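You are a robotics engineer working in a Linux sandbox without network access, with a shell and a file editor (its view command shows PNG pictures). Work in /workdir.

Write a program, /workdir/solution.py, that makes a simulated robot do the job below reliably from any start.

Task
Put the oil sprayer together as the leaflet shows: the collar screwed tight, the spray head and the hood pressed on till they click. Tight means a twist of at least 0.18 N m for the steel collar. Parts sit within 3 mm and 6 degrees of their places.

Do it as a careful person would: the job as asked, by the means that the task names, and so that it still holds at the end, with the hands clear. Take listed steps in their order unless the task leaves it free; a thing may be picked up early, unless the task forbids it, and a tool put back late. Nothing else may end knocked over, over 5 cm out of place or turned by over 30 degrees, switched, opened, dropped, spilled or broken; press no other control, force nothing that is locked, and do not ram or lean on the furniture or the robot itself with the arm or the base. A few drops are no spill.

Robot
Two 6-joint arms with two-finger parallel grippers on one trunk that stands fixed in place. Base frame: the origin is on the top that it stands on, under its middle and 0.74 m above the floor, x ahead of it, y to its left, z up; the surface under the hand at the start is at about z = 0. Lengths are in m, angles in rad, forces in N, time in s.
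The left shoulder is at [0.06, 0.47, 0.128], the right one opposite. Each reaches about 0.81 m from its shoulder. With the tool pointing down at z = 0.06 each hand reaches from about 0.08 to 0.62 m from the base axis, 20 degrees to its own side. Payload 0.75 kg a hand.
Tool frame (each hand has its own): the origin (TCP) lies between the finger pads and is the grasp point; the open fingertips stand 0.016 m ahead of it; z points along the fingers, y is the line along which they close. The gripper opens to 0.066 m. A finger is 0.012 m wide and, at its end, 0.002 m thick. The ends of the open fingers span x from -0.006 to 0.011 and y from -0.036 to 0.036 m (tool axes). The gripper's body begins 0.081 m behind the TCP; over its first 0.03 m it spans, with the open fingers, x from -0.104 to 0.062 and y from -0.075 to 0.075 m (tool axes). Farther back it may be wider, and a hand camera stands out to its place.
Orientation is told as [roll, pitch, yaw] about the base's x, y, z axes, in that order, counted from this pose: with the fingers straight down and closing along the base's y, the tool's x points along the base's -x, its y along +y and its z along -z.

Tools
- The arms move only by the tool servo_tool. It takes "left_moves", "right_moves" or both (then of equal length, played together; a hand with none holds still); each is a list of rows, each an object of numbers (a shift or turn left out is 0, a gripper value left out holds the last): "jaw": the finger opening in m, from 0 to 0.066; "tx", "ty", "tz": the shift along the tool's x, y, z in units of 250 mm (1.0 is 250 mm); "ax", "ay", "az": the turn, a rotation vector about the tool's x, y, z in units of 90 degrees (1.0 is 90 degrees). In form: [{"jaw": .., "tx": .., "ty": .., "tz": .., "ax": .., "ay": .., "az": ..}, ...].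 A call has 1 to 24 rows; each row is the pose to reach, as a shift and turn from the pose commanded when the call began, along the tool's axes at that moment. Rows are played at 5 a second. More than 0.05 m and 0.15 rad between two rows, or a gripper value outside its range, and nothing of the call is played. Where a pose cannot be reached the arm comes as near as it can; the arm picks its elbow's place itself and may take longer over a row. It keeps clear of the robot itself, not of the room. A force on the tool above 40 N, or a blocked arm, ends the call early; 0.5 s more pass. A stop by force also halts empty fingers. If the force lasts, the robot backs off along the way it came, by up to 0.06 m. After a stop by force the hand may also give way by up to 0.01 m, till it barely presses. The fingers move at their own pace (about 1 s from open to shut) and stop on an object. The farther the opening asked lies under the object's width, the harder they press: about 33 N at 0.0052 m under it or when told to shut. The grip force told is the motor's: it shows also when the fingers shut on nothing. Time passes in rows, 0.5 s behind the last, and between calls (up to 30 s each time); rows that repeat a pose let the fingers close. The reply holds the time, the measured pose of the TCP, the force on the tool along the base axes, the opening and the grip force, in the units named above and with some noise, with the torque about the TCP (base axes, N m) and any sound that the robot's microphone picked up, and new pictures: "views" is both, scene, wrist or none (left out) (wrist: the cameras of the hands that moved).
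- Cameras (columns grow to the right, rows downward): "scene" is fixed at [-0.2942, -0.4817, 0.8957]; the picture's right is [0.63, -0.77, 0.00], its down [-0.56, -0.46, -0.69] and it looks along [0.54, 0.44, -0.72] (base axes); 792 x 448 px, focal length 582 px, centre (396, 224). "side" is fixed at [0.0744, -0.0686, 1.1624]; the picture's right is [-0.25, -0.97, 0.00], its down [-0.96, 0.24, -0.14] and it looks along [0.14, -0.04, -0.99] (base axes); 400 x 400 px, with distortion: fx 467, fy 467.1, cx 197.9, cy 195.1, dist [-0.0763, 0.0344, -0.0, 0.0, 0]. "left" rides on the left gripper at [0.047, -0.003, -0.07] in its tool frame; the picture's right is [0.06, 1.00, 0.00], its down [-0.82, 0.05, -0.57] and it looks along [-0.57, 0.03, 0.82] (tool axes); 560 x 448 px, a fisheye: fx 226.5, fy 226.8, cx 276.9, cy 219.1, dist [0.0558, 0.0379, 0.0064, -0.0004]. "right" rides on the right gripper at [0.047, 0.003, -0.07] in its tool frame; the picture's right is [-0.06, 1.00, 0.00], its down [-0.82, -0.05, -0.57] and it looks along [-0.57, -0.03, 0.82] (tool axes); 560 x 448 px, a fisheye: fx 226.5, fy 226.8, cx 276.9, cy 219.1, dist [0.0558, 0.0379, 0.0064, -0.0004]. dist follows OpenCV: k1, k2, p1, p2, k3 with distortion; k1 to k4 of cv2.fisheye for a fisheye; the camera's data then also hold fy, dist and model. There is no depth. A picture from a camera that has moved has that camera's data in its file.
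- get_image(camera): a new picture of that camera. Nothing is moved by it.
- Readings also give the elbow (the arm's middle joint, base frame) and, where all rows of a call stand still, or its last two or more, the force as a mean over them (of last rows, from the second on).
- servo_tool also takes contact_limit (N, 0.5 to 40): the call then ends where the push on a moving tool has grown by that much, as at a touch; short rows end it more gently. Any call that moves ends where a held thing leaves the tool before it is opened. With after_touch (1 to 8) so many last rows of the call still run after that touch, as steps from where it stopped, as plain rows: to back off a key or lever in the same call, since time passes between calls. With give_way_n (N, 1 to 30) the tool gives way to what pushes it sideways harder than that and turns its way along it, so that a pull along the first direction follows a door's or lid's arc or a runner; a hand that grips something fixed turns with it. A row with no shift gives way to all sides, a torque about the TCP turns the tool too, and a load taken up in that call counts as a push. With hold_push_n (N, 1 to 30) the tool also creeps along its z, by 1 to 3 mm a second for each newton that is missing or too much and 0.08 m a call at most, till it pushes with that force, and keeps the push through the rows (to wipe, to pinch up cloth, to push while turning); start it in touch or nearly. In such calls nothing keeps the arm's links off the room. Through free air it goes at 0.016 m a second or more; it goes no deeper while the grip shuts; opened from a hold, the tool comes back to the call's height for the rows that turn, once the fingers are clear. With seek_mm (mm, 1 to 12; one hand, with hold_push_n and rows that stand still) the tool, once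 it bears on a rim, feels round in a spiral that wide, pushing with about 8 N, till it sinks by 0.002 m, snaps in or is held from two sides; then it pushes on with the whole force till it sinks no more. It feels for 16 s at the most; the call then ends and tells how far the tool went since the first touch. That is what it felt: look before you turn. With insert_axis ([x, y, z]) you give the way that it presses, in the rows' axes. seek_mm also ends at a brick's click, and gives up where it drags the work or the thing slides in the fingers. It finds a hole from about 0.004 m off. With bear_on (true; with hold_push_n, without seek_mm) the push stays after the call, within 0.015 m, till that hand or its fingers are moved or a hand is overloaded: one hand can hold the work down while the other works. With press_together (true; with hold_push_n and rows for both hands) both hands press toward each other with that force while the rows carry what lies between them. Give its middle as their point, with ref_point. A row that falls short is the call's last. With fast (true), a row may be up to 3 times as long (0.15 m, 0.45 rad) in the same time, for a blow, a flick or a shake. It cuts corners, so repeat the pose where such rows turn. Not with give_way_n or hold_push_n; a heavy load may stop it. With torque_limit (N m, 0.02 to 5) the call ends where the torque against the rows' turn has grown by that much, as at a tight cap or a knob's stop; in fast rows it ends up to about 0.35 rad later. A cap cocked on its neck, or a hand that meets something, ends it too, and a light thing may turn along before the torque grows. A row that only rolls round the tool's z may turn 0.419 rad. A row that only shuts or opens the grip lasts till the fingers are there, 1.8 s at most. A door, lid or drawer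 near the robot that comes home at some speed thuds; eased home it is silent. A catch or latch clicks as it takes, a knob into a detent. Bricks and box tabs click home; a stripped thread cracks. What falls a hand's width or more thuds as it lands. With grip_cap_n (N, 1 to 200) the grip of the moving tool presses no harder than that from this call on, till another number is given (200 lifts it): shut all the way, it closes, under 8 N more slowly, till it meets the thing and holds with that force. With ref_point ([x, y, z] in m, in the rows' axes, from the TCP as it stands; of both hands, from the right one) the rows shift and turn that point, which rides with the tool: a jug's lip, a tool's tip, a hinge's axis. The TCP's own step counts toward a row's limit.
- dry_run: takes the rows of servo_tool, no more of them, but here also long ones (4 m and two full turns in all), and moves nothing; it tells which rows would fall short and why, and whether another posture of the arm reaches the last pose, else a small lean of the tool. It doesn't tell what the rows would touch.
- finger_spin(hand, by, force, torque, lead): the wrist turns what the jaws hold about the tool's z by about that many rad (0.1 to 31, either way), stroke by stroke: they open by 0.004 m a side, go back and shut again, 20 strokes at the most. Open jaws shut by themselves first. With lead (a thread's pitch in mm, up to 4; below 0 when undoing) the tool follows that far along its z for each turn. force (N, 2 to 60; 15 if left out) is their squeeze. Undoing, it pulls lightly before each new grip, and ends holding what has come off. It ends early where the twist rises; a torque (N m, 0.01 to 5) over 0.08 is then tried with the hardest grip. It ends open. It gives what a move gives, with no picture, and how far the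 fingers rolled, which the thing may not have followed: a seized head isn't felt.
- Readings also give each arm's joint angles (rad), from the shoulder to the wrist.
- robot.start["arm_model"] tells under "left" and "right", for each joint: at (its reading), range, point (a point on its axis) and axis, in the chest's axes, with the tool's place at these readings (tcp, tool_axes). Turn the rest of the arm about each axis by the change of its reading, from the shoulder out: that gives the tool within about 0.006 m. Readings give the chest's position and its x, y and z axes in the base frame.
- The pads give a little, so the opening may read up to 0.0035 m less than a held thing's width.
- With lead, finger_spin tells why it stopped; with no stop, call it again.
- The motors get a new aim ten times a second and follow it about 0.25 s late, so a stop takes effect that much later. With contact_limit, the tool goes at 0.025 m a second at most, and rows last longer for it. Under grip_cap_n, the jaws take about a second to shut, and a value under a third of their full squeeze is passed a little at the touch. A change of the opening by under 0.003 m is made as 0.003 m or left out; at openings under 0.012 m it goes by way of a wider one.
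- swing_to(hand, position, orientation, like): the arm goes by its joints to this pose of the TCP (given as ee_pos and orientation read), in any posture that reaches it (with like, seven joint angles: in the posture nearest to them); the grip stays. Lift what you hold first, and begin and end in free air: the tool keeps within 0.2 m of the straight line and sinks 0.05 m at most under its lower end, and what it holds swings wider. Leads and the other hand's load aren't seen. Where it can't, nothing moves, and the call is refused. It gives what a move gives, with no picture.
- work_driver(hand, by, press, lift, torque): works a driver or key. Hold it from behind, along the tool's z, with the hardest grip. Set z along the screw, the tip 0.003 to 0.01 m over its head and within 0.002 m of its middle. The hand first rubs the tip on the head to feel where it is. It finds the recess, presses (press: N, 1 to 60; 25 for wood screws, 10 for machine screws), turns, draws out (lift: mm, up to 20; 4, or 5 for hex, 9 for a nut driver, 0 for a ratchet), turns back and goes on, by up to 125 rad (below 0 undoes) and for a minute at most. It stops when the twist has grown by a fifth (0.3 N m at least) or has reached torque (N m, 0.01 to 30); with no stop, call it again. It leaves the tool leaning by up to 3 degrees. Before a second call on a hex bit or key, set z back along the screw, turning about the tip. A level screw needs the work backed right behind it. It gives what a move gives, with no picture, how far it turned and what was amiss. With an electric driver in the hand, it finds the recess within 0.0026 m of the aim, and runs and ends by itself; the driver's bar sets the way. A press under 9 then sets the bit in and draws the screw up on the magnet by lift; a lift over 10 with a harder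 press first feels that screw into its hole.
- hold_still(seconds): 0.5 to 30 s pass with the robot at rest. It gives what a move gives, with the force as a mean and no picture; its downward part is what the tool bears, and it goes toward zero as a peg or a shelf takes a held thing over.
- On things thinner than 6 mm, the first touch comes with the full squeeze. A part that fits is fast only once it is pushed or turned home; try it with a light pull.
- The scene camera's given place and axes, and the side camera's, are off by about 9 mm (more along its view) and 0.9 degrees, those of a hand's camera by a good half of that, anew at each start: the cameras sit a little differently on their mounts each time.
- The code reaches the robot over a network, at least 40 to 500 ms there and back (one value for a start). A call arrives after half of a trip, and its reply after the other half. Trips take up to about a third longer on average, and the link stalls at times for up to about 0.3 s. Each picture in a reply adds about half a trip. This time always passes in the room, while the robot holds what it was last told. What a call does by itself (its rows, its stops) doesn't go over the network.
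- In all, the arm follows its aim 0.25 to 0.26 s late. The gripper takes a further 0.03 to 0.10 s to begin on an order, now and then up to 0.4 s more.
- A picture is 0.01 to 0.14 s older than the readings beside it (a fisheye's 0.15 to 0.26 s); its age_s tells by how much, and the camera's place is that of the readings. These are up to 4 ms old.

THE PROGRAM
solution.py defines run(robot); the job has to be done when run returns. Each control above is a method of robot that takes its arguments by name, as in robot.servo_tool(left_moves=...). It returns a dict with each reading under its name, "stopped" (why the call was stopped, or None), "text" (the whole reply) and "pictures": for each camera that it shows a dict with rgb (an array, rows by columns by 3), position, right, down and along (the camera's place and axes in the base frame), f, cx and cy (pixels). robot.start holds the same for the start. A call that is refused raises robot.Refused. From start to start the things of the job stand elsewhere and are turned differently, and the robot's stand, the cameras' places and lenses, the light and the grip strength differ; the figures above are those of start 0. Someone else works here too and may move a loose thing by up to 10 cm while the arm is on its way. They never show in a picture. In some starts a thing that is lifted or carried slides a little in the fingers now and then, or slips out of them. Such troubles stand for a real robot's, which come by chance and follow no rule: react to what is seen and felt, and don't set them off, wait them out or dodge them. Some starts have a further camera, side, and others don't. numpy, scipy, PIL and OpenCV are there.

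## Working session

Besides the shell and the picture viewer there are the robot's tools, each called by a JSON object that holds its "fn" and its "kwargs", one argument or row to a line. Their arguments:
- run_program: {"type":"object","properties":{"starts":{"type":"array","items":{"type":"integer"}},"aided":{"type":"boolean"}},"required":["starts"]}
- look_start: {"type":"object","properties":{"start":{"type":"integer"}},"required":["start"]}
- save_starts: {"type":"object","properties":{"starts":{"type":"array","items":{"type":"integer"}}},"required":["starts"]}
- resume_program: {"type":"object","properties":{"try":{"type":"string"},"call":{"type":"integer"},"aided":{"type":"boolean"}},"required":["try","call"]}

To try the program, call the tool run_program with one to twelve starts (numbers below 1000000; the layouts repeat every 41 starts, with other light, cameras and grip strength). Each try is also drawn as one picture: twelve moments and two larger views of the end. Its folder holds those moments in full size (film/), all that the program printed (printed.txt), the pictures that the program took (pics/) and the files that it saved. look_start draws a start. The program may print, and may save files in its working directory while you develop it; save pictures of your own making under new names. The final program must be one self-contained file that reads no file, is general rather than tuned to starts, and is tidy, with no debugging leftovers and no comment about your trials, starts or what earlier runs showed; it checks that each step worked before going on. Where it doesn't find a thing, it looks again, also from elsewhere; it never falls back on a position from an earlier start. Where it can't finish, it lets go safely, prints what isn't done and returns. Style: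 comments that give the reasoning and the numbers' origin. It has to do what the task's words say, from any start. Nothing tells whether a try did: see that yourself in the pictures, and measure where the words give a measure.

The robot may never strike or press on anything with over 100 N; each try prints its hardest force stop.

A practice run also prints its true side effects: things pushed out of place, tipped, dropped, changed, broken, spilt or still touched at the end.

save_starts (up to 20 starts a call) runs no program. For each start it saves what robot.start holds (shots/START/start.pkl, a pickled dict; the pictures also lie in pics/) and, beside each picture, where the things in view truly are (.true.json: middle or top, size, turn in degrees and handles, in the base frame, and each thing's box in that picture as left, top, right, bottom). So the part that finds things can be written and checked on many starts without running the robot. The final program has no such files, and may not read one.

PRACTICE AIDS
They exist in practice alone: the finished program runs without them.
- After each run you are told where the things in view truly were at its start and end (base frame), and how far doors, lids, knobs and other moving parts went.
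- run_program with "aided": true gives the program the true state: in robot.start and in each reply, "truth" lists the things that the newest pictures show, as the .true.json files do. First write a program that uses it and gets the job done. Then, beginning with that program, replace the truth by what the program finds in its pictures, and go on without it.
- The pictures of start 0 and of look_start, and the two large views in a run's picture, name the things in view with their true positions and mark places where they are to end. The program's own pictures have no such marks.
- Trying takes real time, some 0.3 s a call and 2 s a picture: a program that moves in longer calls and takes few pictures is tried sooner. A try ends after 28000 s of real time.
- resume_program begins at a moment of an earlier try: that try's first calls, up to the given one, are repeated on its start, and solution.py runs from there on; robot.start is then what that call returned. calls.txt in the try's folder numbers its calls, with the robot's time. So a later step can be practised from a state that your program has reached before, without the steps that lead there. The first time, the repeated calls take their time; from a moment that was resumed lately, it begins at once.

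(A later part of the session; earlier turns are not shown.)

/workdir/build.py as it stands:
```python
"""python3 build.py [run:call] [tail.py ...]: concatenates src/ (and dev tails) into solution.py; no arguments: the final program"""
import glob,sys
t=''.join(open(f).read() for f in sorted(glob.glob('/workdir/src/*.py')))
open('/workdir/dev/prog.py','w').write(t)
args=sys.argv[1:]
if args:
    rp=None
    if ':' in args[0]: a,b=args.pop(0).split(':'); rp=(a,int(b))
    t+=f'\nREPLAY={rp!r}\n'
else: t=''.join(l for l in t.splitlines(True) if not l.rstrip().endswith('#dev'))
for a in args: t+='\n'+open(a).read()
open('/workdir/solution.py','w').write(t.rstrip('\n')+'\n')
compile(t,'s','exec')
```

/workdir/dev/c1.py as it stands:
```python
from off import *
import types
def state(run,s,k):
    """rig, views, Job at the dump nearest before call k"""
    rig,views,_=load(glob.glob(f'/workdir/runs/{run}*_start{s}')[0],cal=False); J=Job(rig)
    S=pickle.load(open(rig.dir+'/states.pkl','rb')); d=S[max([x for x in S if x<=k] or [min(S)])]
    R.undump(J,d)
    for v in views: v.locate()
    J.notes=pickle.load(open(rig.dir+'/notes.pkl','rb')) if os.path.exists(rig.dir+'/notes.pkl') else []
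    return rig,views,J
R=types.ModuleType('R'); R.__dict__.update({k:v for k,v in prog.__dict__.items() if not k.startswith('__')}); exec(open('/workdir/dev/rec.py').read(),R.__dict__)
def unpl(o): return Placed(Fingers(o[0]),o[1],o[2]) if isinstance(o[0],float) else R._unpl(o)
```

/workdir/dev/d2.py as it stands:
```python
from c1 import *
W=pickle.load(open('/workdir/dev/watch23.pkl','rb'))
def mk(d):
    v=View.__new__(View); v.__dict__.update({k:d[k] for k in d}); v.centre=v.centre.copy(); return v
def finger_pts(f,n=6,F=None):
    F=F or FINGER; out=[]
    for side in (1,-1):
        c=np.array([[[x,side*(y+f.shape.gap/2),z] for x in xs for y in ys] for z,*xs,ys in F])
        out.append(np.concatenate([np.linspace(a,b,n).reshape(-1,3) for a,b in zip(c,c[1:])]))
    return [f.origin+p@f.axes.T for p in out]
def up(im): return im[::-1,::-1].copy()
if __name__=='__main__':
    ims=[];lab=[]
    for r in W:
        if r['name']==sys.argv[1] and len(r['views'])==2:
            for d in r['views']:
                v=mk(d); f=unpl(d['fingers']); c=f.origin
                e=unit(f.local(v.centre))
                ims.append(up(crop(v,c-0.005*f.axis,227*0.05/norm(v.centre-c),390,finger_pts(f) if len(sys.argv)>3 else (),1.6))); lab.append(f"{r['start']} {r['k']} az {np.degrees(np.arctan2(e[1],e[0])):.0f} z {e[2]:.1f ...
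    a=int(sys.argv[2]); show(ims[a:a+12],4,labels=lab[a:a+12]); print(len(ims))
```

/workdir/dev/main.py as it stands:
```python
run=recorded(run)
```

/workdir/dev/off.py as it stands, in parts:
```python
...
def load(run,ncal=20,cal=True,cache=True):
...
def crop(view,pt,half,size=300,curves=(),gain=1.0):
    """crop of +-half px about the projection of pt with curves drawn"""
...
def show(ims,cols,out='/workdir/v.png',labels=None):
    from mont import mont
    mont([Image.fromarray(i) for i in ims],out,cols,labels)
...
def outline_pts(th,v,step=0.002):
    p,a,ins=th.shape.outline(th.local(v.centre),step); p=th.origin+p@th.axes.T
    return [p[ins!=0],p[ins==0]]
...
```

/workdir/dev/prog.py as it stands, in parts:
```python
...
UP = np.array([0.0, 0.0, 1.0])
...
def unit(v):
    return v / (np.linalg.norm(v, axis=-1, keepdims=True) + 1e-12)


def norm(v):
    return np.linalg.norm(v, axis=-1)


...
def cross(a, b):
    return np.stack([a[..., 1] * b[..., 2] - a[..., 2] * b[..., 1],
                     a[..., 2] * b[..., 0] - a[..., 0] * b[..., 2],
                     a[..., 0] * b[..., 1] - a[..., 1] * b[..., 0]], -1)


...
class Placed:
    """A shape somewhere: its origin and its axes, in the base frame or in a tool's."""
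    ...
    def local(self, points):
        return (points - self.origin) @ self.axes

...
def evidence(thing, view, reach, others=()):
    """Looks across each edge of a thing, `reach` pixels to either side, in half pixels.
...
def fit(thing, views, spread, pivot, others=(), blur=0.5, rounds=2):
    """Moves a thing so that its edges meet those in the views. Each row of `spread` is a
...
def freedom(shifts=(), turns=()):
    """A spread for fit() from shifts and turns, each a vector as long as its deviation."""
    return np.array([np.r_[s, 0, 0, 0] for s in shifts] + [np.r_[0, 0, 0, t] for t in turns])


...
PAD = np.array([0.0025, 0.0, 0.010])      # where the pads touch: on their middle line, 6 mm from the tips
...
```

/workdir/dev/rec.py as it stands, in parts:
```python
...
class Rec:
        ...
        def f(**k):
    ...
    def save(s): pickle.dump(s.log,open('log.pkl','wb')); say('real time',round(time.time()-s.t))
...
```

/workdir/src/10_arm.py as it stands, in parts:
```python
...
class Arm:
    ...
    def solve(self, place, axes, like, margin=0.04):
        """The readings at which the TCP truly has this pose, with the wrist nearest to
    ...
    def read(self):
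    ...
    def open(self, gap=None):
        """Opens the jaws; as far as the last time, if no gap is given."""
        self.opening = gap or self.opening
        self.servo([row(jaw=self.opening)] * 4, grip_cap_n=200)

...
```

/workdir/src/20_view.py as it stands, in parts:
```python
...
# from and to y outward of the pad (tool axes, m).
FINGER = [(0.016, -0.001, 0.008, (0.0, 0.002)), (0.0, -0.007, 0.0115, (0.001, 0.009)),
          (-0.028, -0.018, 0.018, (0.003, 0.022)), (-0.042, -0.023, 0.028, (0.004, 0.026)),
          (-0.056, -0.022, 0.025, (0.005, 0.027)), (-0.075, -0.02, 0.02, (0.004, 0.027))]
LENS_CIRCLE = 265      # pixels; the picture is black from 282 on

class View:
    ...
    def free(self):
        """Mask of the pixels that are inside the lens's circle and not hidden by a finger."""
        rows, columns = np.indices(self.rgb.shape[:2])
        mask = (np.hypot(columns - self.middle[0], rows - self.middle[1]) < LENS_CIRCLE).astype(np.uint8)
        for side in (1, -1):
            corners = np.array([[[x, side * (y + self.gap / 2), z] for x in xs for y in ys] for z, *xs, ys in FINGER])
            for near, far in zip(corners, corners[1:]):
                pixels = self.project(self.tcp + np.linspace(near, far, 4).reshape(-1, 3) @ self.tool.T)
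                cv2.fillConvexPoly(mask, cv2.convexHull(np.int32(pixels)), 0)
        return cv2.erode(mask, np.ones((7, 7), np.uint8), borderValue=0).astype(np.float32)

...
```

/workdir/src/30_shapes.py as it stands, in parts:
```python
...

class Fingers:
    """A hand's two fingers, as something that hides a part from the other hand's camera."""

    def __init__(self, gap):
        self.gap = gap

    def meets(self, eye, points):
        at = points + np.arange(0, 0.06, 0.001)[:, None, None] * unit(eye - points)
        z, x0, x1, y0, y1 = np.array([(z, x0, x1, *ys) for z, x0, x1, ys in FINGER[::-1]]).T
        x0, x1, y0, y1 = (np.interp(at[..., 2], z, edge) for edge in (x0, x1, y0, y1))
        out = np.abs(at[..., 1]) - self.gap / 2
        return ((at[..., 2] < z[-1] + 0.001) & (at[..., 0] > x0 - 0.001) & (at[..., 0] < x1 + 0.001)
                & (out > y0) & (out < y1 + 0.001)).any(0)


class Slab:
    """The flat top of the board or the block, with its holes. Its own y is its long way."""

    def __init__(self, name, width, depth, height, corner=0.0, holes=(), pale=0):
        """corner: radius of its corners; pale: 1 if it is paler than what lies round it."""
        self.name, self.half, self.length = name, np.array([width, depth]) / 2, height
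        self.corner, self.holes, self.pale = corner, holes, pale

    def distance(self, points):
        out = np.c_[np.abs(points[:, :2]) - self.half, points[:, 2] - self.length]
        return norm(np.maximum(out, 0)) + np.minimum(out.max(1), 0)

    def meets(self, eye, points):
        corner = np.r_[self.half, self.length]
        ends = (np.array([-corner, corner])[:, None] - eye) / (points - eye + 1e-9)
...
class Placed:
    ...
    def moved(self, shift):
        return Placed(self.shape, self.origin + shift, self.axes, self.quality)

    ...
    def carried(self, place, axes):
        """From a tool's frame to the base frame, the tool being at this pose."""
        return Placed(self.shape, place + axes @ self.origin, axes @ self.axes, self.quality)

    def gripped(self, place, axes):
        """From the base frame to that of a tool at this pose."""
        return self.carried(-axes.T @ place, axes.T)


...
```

View /workdir/v.png

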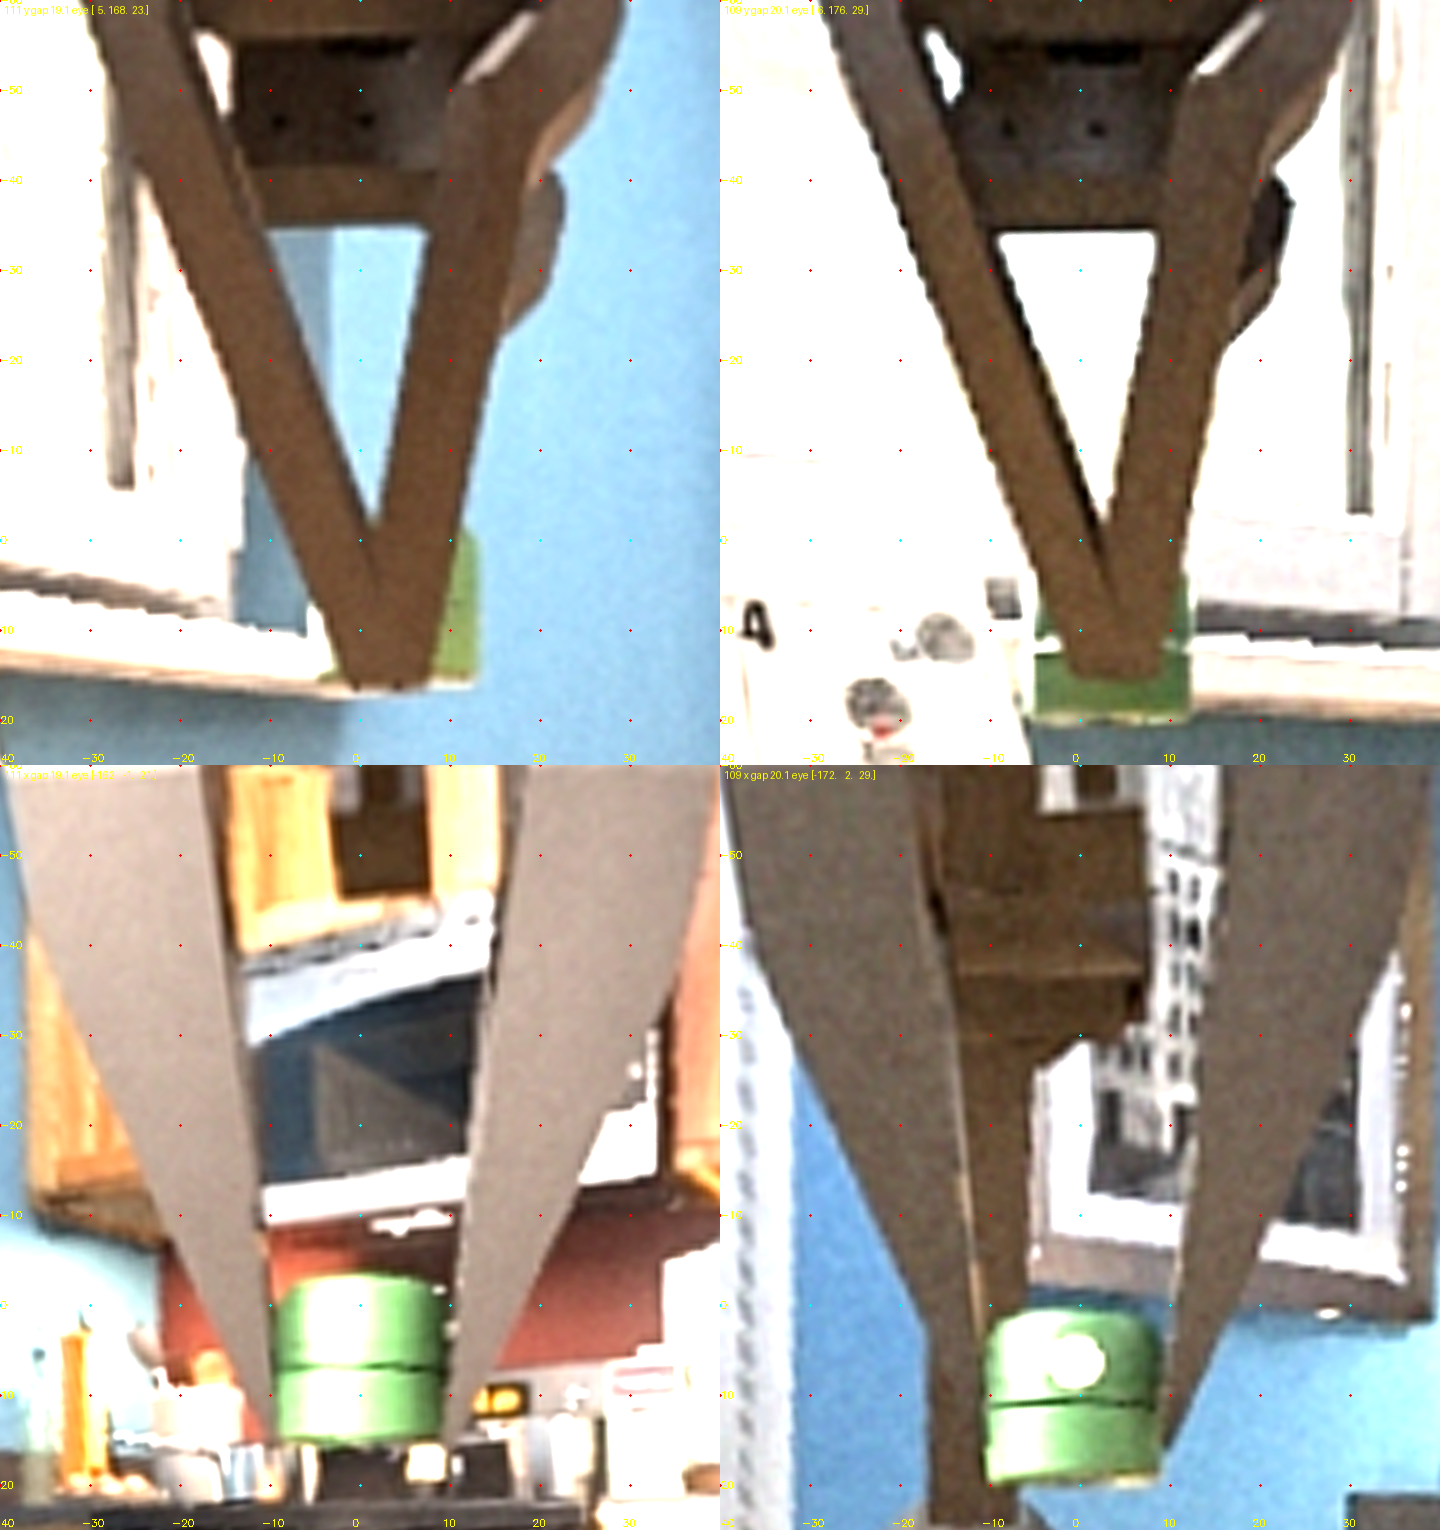

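```bash
cd /workdir/dev && cat > d4.py <<'E'
from d2 import *
class Wedge:
    length=0.0
    def __init__(s,gap,p): s.gap=gap; s.p=p
    def corners(s):
        p=s.p
        return np.array([[[(x,side*(y+s.gap/2),z) for x in xs for y in ys] for z,xs,ys in ((0.016,p[0:2],p[2:4]),(-0.035,p[4:6],p[6:8]))] for side in (1,-1)])
    def meets(s,eye,points,margin=0.001):
        at=points+np.arange(0,0.09,0.0007)[:,None,None]*unit(eye-points)
        t=(0.016-at[...,2])/0.051; x0,x1,y0,y1=(s.p[i]+t*(s.p[i+4]-s.p[i]) for i in range(4))
        out=np.abs(at[...,1])-s.gap/2
        return ((at[...,2]<0.016+margin)&(at[...,0]>x0-margin)&(at[...,0]<x1+margin)&(out>y0-margin)&(out<y1+margin)).any(0)
    def raw(s,n=24):
        c=s.corners(); t=(np.arange(n)+0.5)/n
        P=(c[:,0,:,None]+t[:,None]*(c[:,1]-c[:,0])[:,:,None]).reshape(-1,3); A=np.repeat(unit(c[:,1]-c[:,0]).reshape(-1,3),n,0)
        t=np.array([.2,.4,.6,.8]); Pt=(c[:,0,1,None]+t[:,None]*(c[:,0,3]-c[:,0,1])[:,None]).reshape(-1,3)
        return np.r_[P,Pt],np.r_[A,np.tile([1.,0,0],(8,1))]
    def outline(s,eye,step):
        P,A=s.raw(); s.seen=~s.meets(eye,P,-0.0004)
        return P[s.seen],A[s.seen],np.zeros(s.seen.sum())
def register(v,f,doubt=0.003,roll=0.0):
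    d=unit(f.origin-v.centre); ac=unit(cross(d,UP))
    return fit(f,[v],freedom([doubt*ac,doubt*cross(ac,d)],[roll*d] if roll else []),f.origin+f.axes@PAD)
def views_all():
    seen=set()
    for r in W:
        for d in r['views']:
            if (r['start'],d['k']) not in seen: seen.add((r['start'],d['k'])); yield r,d
if __name__=='__main__':
    p=np.array([-0.001,0.008,0,0.002,-0.02,0.018,0.0035,0.024])
    for it in range(4):
        rows=[];rhs=[];sh=[];qs=[]
        for r,d in views_all():
            v=mk(d); g,o,ax=d['fingers']; f=Placed(Wedge(g,p),o,ax); s=register(v,f); sh.append(f.local(s.origin)); qs.append(s.quality)
            e=evidence(s,v,3)
            if e is None: continue
            pts,across,found=e; P0=s.origin+s.shape.raw()[0]@s.axes.T
            idx=cdist(pts,P0).argmin(1)
            D=np.array([(Wedge(g,p+1e-4*u).raw()[0]-s.shape.raw()[0])[idx]@s.axes.T/1e-4 for u in np.eye(8)])
            Jm=np.einsum('pnj,nj->np',D,across)
            k=found.argmax(1); ok=(k>0)&(k<12)&(found.max(1)>0.45); n=np.arange(len(k)); kk=np.clip(k,1,11)
            a,b,c=found[n,kk-1],found[n,kk],found[n,kk+1]; off=(kk-6+0.5*(a-c)/(a-2*b+c-1e-9))/2
            dd=unit(f.origin-v.centre); ac=unit(cross(dd,UP)); N=across@np.array([ac,cross(ac,dd)]).T
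            w=ok/np.sqrt(1+(off/0.8)**2); Jw,Nw,ow=Jm*w[:,None],N*w[:,None],off*w
            H=np.linalg.inv(Nw.T@Nw+np.eye(2)*(3/0.003)**2)
            rows.append(Jw-Nw@H@Nw.T@Jw); rhs.append(ow-Nw@H@Nw.T@ow)
        A=np.concatenate(rows); b=np.concatenate(rhs); dp=np.linalg.solve(A.T@A+np.eye(8)*(3/0.002)**2,A.T@b); p=p+dp
        print(it,np.round(p*1000,2),'shift mean',np.round(np.mean(sh,0)*1000,2),'sd',np.round(np.std(sh,0)*1000,2),'q',np.percentile(qs,[0,5,50]).round(2),'rms',np.sqrt((b**2).sum()/(b!=0).sum()).round(2))
    np.save('wedge.npy',p)
E
time python3 d4.py
```

```text
0 [ -0.88   8.26   0.01   1.65 -20.07  18.23   4.02  23.99] shift mean [-0.17  0.02 -0.34] sd [1.19 1.25 1.49] q [0.07 0.11 0.21] rms 0.47
1 [ -0.96   8.35   0.     1.4  -20.2   18.31   4.45  23.95] shift mean [-0.16 -0.01 -0.31] sd [1.15 1.14 1.29] q [0.08 0.12 0.24] rms 0.45
2 [ -0.87   8.62  -0.01   1.28 -20.1   18.56   4.75  23.93] shift mean [-0.11  0.03 -0.28] sd [1.06 1.12 1.14] q [0.07 0.14 0.24] rms 0.43
3 [ -0.71   8.88  -0.02   1.22 -19.92  18.81   4.9   23.92] shift mean [-0.21  0.03 -0.31] sd [1.08 1.11 1.11] q [0.07 0.14 0.25] rms 0.43
real	0m14.131s
user	0m12.811s
sys	0m1.527s
```

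```bash
cd /workdir/dev && cat > d5.py <<'E'
from d4 import *
p=np.array([-1.0,8.6,0,1.2,-20.2,18.5,4.9,23.9])/1000
res=[]
for r,d in views_all():
    v=mk(d); g,o,ax=d['fingers']; f=Placed(Wedge(g,p),o,ax); s=register(v,f); res.append((s.quality,norm(s.origin-o),r,v,s,f))
res.sort(key=lambda x:x[0] if sys.argv[1]=='q' else -x[1])
ims=[];lab=[]
for q,sh,r,v,s,f in res[:12]:
    c=s.origin; e=unit(f.local(v.centre))
    ims.append(up(crop(v,c-0.005*f.axis,227*0.045/norm(v.centre-c),390,[np.concatenate(outline_pts(s,v))],1.6))); lab.append(f"{r['start']} {v.k} az {np.degrees(np.arctan2(e[1],e[0])):.0f} q {q:.2f} {np.round(f.local(s.origin)*1000,1)}")
show(ims,4,labels=lab)
E
python3 d5.py q; cp ../v.png ../v2.png; python3 d5.py s
```

```text
(no output)
```

View /workdir/v2.png

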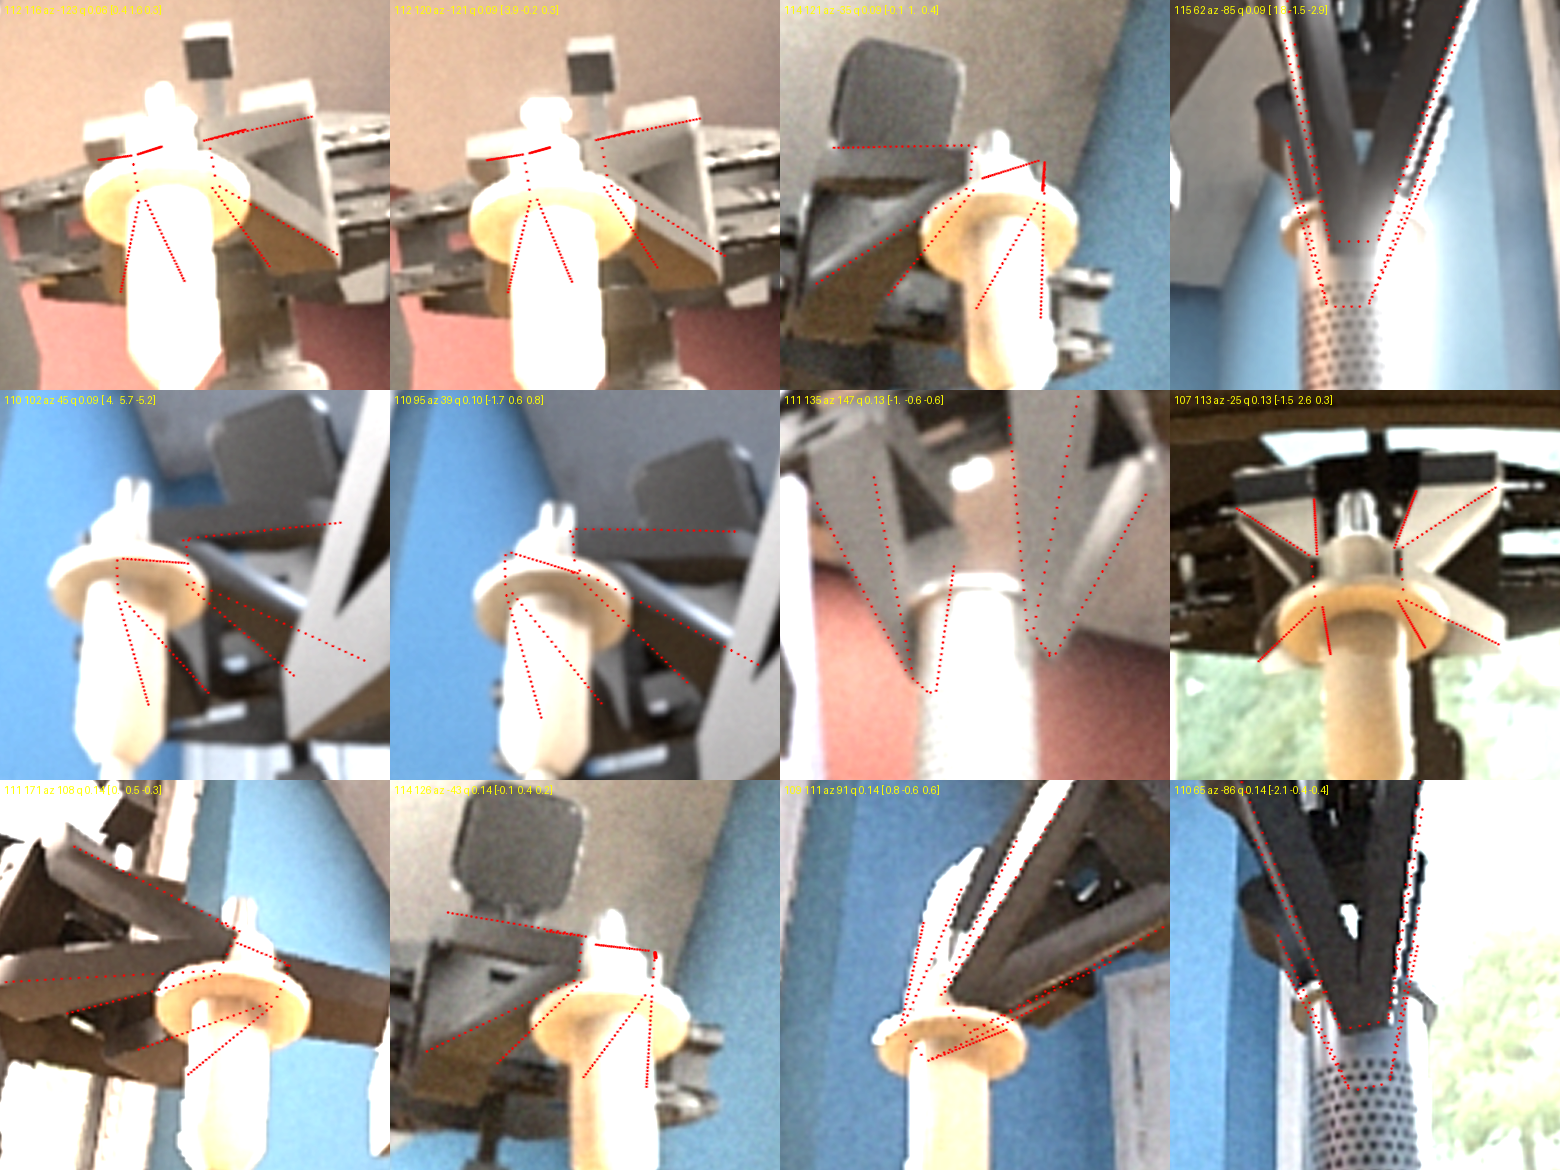

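View /workdir/v.png

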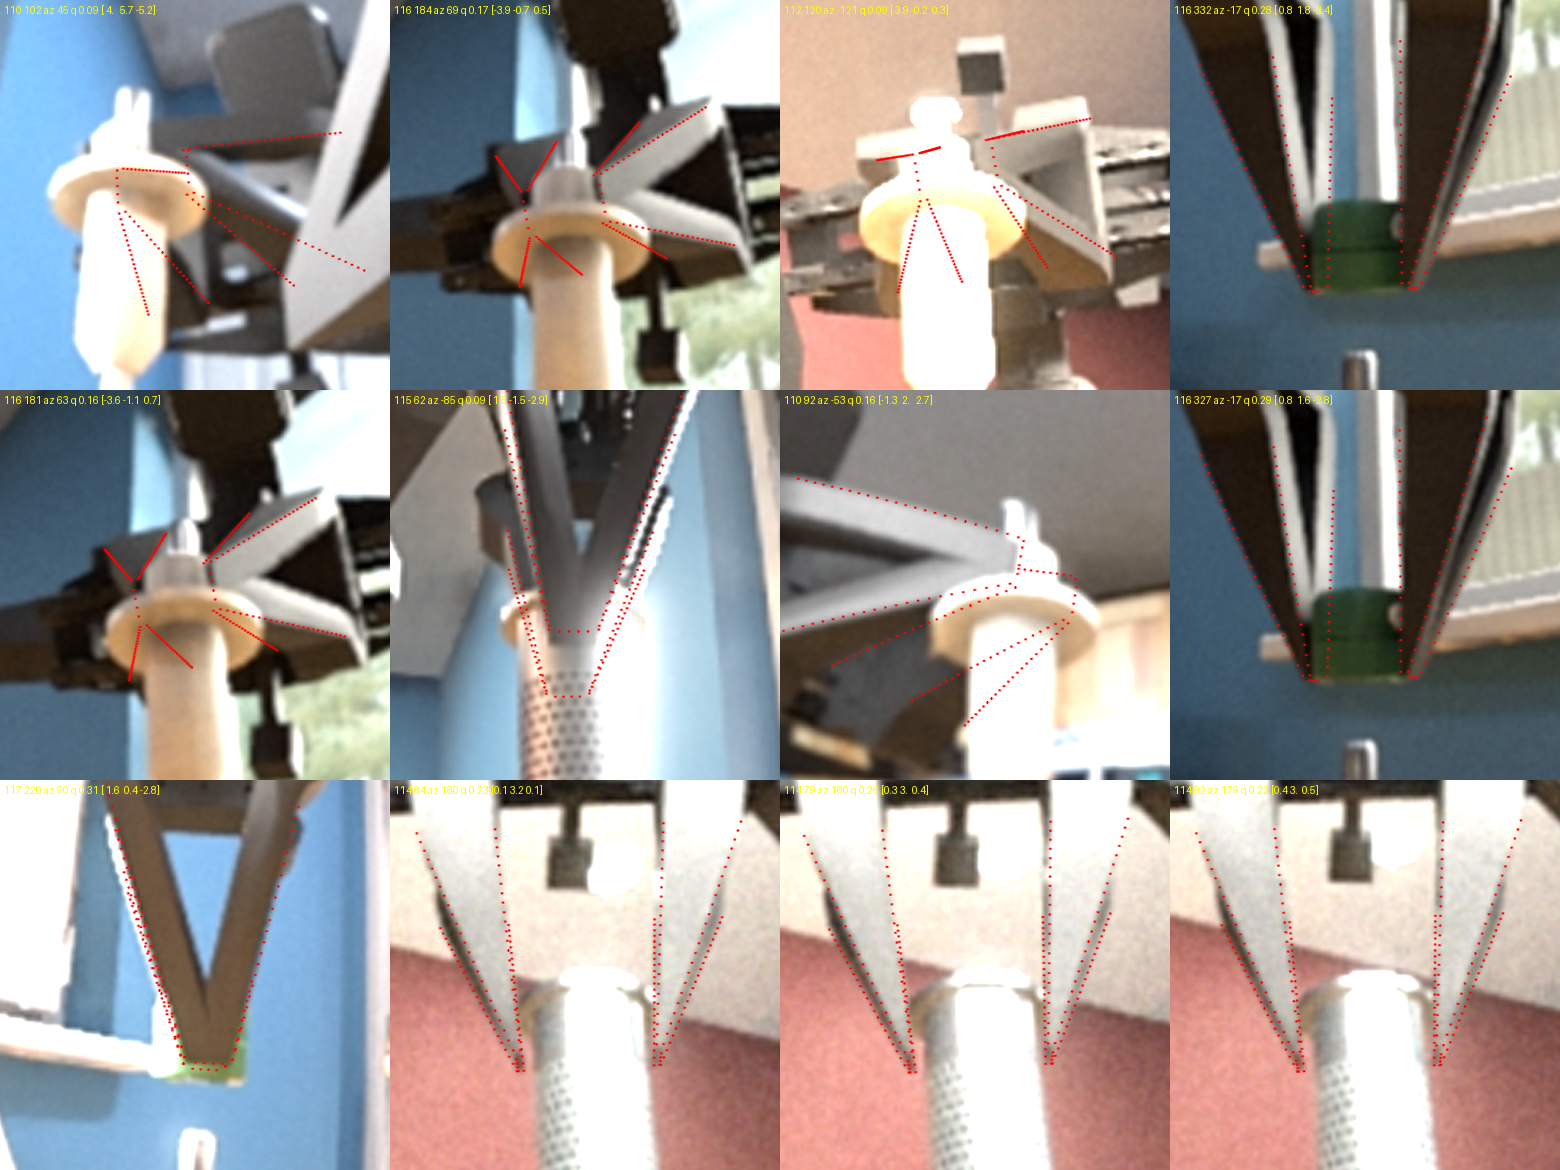

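```bash
cd /workdir && python3 - <<'E'
import re
p='src/20_view.py'; t=open(p).read()
old=t[t.index('FINGER = ['):t.index('LENS_CIRCLE')]
new='''FINGER = [(0.016, -0.001, 0.0086, (0.0, 0.0012)), (0.0, -0.007, 0.0117, (0.0015, 0.0083)),
          (-0.035, -0.0202, 0.0185, (0.0049, 0.0239)), (-0.042, -0.023, 0.028, (0.005, 0.026)),
          (-0.056, -0.022, 0.025, (0.005, 0.027)), (-0.075, -0.02, 0.02, (0.004, 0.027))]
FINGER_CORNERS = np.array([[(x, y, z) for x in xs for y in ys] for z, *xs, ys in FINGER])
'''
t=t.replace(old,new)
t=t.replace('''            corners = np.array([[[x, side * (y + self.gap / 2), z] for x in xs for y in ys] for z, *xs, ys in FINGER])
''','''            corners = (FINGER_CORNERS + [0, self.gap / 2, 0]) * [1, side, 1]
''')
open(p,'w').write(t)
p='src/30_shapes.py'; t=open(p).read()
old=t[t.index('class Fingers'):t.index('class Slab')]
new='''class Fingers:
    """A hand's two fingers, in its tool frame, as the other hand's camera sees them."""

    length = 0.0

    def __init__(self, gap):
        self.gap = gap

    def meets(self, eye, points, margin=0.0008):
        at = points + np.arange(0, 0.09, 0.0007)[:, None, None] * unit(eye - points)
        z, x0, x1, y0, y1 = np.array([(z, x0, x1, *ys) for z, x0, x1, ys in FINGER[::-1]]).T
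        x0, x1, y0, y1 = (np.interp(at[..., 2], z, edge) for edge in (x0, x1, y0, y1))
        out = np.abs(at[..., 1]) - self.gap / 2
        return (np.min([z[-1] - at[..., 2], at[..., 0] - x0, x1 - at[..., 0], out - y0, y1 - out], 0) > -margin).any(0)

    def outline(self, eye, step):
        """The tips, and the four edges that run straight from each for 51 mm."""
        points, along = [], []
        for side in (1, -1):
            tip, _, root = (FINGER_CORNERS[:3] + [0, self.gap / 2, 0]) * [1, side, 1]
            for a, b in (*zip(tip, root), tip[[1, 3]]):
                points.append(np.linspace(a, b, int(norm(b - a) / step) + 2)[1:-1])
                along.append(np.tile(unit(b - a), (len(points[-1]), 1)))
        points, along = np.concatenate(points), np.concatenate(along)
        seen = ~self.meets(eye, points, -0.0004)
        return points[seen], along[seen], np.zeros(seen.sum())


'''
t=t.replace(old,new); open(p,'w').write(t)
E
python3 build.py dev/rec.py dev/main.py; cd dev; cat > d6.py <<'E'
from d2 import *
def redo(r,prev=None):
    """the new watch on a recorded one; prev=(bottle shift, load) of the watch before"""
    n=len(r['views']); doubt=0.003 if n==2 else 0.001
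    f=unpl(r['fingers']); place,axes=f.origin,f.axes; bottle=unpl(r['bottle']); held=unpl(r['was'])
    if prev: bottle=bottle.moved(prev[0]); held=prev[1].carried(place,axes)
    views=[]
    for d in r['views']:
        v=mk(d); v.centre=v.centre+bottle.origin-d['sight'][1]; views.append(v)
    across=cross(unit((bottle.origin-views[0].centre)*[1,1,0]),UP); level=[doubt*across,doubt*cross(across,UP)][:n]
    pad=place+axes@PAD
    sf=fit(f,views,freedom(level+[doubt*UP]),pad,[held]); shift=place-sf.origin
    for v in views: v.centre=v.centre+shift
    b2=bottle.moved(shift); X,Y,Z=axes.T
    seen=fit(held,views,freedom([doubt/2*X,doubt/8*Y,doubt*2/3*Z],[3*doubt*X,12*doubt*Y]),pad,[f,b2])
    return views,f,b2,seen,shift+(prev[0] if prev else 0),sf.quality
if __name__=='__main__':
    ims=[];lab=[];prev=None;last=None
    for r in W:
        if r['name']!=sys.argv[1]: continue
        key=r['start']; n=len(r['views'])
        views,f,b,seen,shift,q=redo(r,prev if key==last else None); load=seen.gripped(f.origin,f.axes); prev=(shift,load); last=key
        old=unpl(r['seen']); ob=unpl(r['bottle'])
        print(r['start'],r['k'],n,'qf %.2f q %.2f (old %.2f)'%(q,seen.quality,old.quality),'bottle',np.round(shift*1000,1),'foot in tool',np.round(load.origin*1000,1),'axis',np.round(np.degrees(load.axis[:2]),1),'new-old',np.round(((seen.origin-b.origin)-(old.origin-ob.origin))*1000,1))
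        if n==2:
            for v in views:
                ims.append(up(crop(v,seen.at(seen.shape.length/4),227*(seen.shape.radius+0.016)/norm(v.centre-seen.origin),390,[np.concatenate(outline_pts(seen,v,0.002)),np.concatenate(outline_pts(b,v,0.002)),np.concatenate(outline_pts(f,v,0.003))],1.3))); lab.append(f"{r['start']} {r['k']} {seen.quality:.2f}")
    show(ims[:12],4,labels=lab[:12]); show(ims[12:24],4,labels=lab[12:24],out='/workdir/v2.png')
E
python3 d6.py "spray head"
```

```text
106 221 2 qf 0.24 q 0.16 (old 0.16) bottle [-0.5  0.4  2.9] foot in tool [ 1.4 -0.1 18.8] axis [0.7 0.1] new-old [ 2.   2.7 -1.3]
106 228 1 qf 0.29 q 0.23 (old 0.18) bottle [-0.6  0.3  2.2] foot in tool [ 1.4 -0.1 20.9] axis [0.5 0.1] new-old [ 1.8  2.5 -4.1]
107 377 2 qf 0.29 q 0.19 (old 0.19) bottle [0.1 2.5 1.6] foot in tool [ 4.  -0.2 16.9] axis [ 0.3 -0.1] new-old [ 3.5 -2.4 -0.2]
107 384 1 qf 0.26 q 0.14 (old 0.24) bottle [0.3 2.7 0.5] foot in tool [ 4.  -0.2 15.8] axis [ 0.2 -0.1] new-old [ 3.6 -2.3  0.2]
108 287 2 qf 0.37 q 0.18 (old 0.17) bottle [-0.3 -0.5  2.7] foot in tool [ 3.2 -0.  18.7] axis [0.9 0.5] new-old [ 0.1 -0.   0. ]
108 291 1 qf 0.35 q 0.17 (old 0.17) bottle [-0.3 -0.5  1.8] foot in tool [ 3.3  0.  19. ] axis [0.6 0.5] new-old [ 0.1 -0.1  0. ]
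109 221 2 qf 0.34 q 0.19 (old 0.19) bottle [-1.1 -0.7  2.2] foot in tool [ 3.  -0.  20.4] axis [-0.7  0.2] new-old [0.4 0.4 0.1]
109 225 1 qf 0.39 q 0.22 (old 0.23) bottle [-1.1 -0.7  2.2] foot in tool [ 3.4 -0.  18.6] axis [-1.1  0.3] new-old [0.2 0.  0. ]
110 238 2 qf 0.26 q 0.23 (old 0.21) bottle [-0.4 -3.6  2.3] foot in tool [ 1.8 -0.  19.7] axis [-2.3 -0.4] new-old [ 2.   3.2 -0.1]
110 242 1 qf 0.35 q 0.24 (old 0.17) bottle [-0.8 -3.9  1.8] foot in tool [ 1.6 -0.1 18.9] axis [-1.5 -0.4] new-old [2.8 3.9 3.9]
111 271 2 qf 0.37 q 0.22 (old 0.23) bottle [ 0.6 -1.6  3.2] foot in tool [ 3.6  0.2 14.8] axis [-0.9  0.1] new-old [-0.   2.5  0. ]
111 275 1 qf 0.46 q 0.22 (old 0.29) bottle [ 0.7 -1.5  2.6] foot in tool [ 4.5  0.3 14.9] axis [-0.1  0.1] new-old [-0.6  2.1  0.5]
112 222 2 qf 0.33 q 0.25 (old 0.24) bottle [1.3 0.  1.6] foot in tool [ 2.7  0.3 16.2] axis [-0.1  0.3] new-old [ 1.4 -2.  -0.3]
112 225 1 qf 0.25 q 0.23 (old 0.21) bottle [1.3 0.  1. ] foot in tool [ 2.6  0.3 16.7] axis [-0.3  0.3] new-old [ 1.2 -1.7 -0.1]
115 202 2 qf 0.38 q 0.13 (old 0.16) bottle [-0.7  0.9  1.9] foot in tool [-1.   0.3 19. ] axis [30.8 -0.2] new-old [ 0.3 -1.7  0. ]
115 205 1 qf 0.37 q 0.20 (old 0.20) bottle [-0.7  0.9  1.9] foot in tool [-1.9  0.4 19. ] axis [31.5 -0.2] new-old [ 0.7 -1.9  0.3]
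116 327 2 qf 0.27 q 0.18 (old 0.18) bottle [-1.7  1.1  1. ] foot in tool [ 2.9  0.2 23.7] axis [-1.4 -0.2] new-old [ 0.5 -1.   0.1]
116 332 1 qf 0.30 q 0.14 (old 0.16) bottle [-1.7  1.1  0.2] foot in tool [ 3.4  0.3 23. ] axis [-1.6 -0.3] new-old [ 0.  -1.1  0. ]
117 224 2 qf 0.32 q 0.24 (old 0.22) bottle [-1.3  1.2  1.3] foot in tool [ 1.5 -0.1 18.9] axis [-0.7  0.1] new-old [ 0.9 -1.6 -0. ]
117 226 1 qf 0.32 q 0.31 (old 0.28) bottle [-1.1  0.8  1.3] foot in tool [ 1.6 -0.1 18.6] axis [-0.8  0.1] new-old [ 1.  -1.9 -0. ]
```

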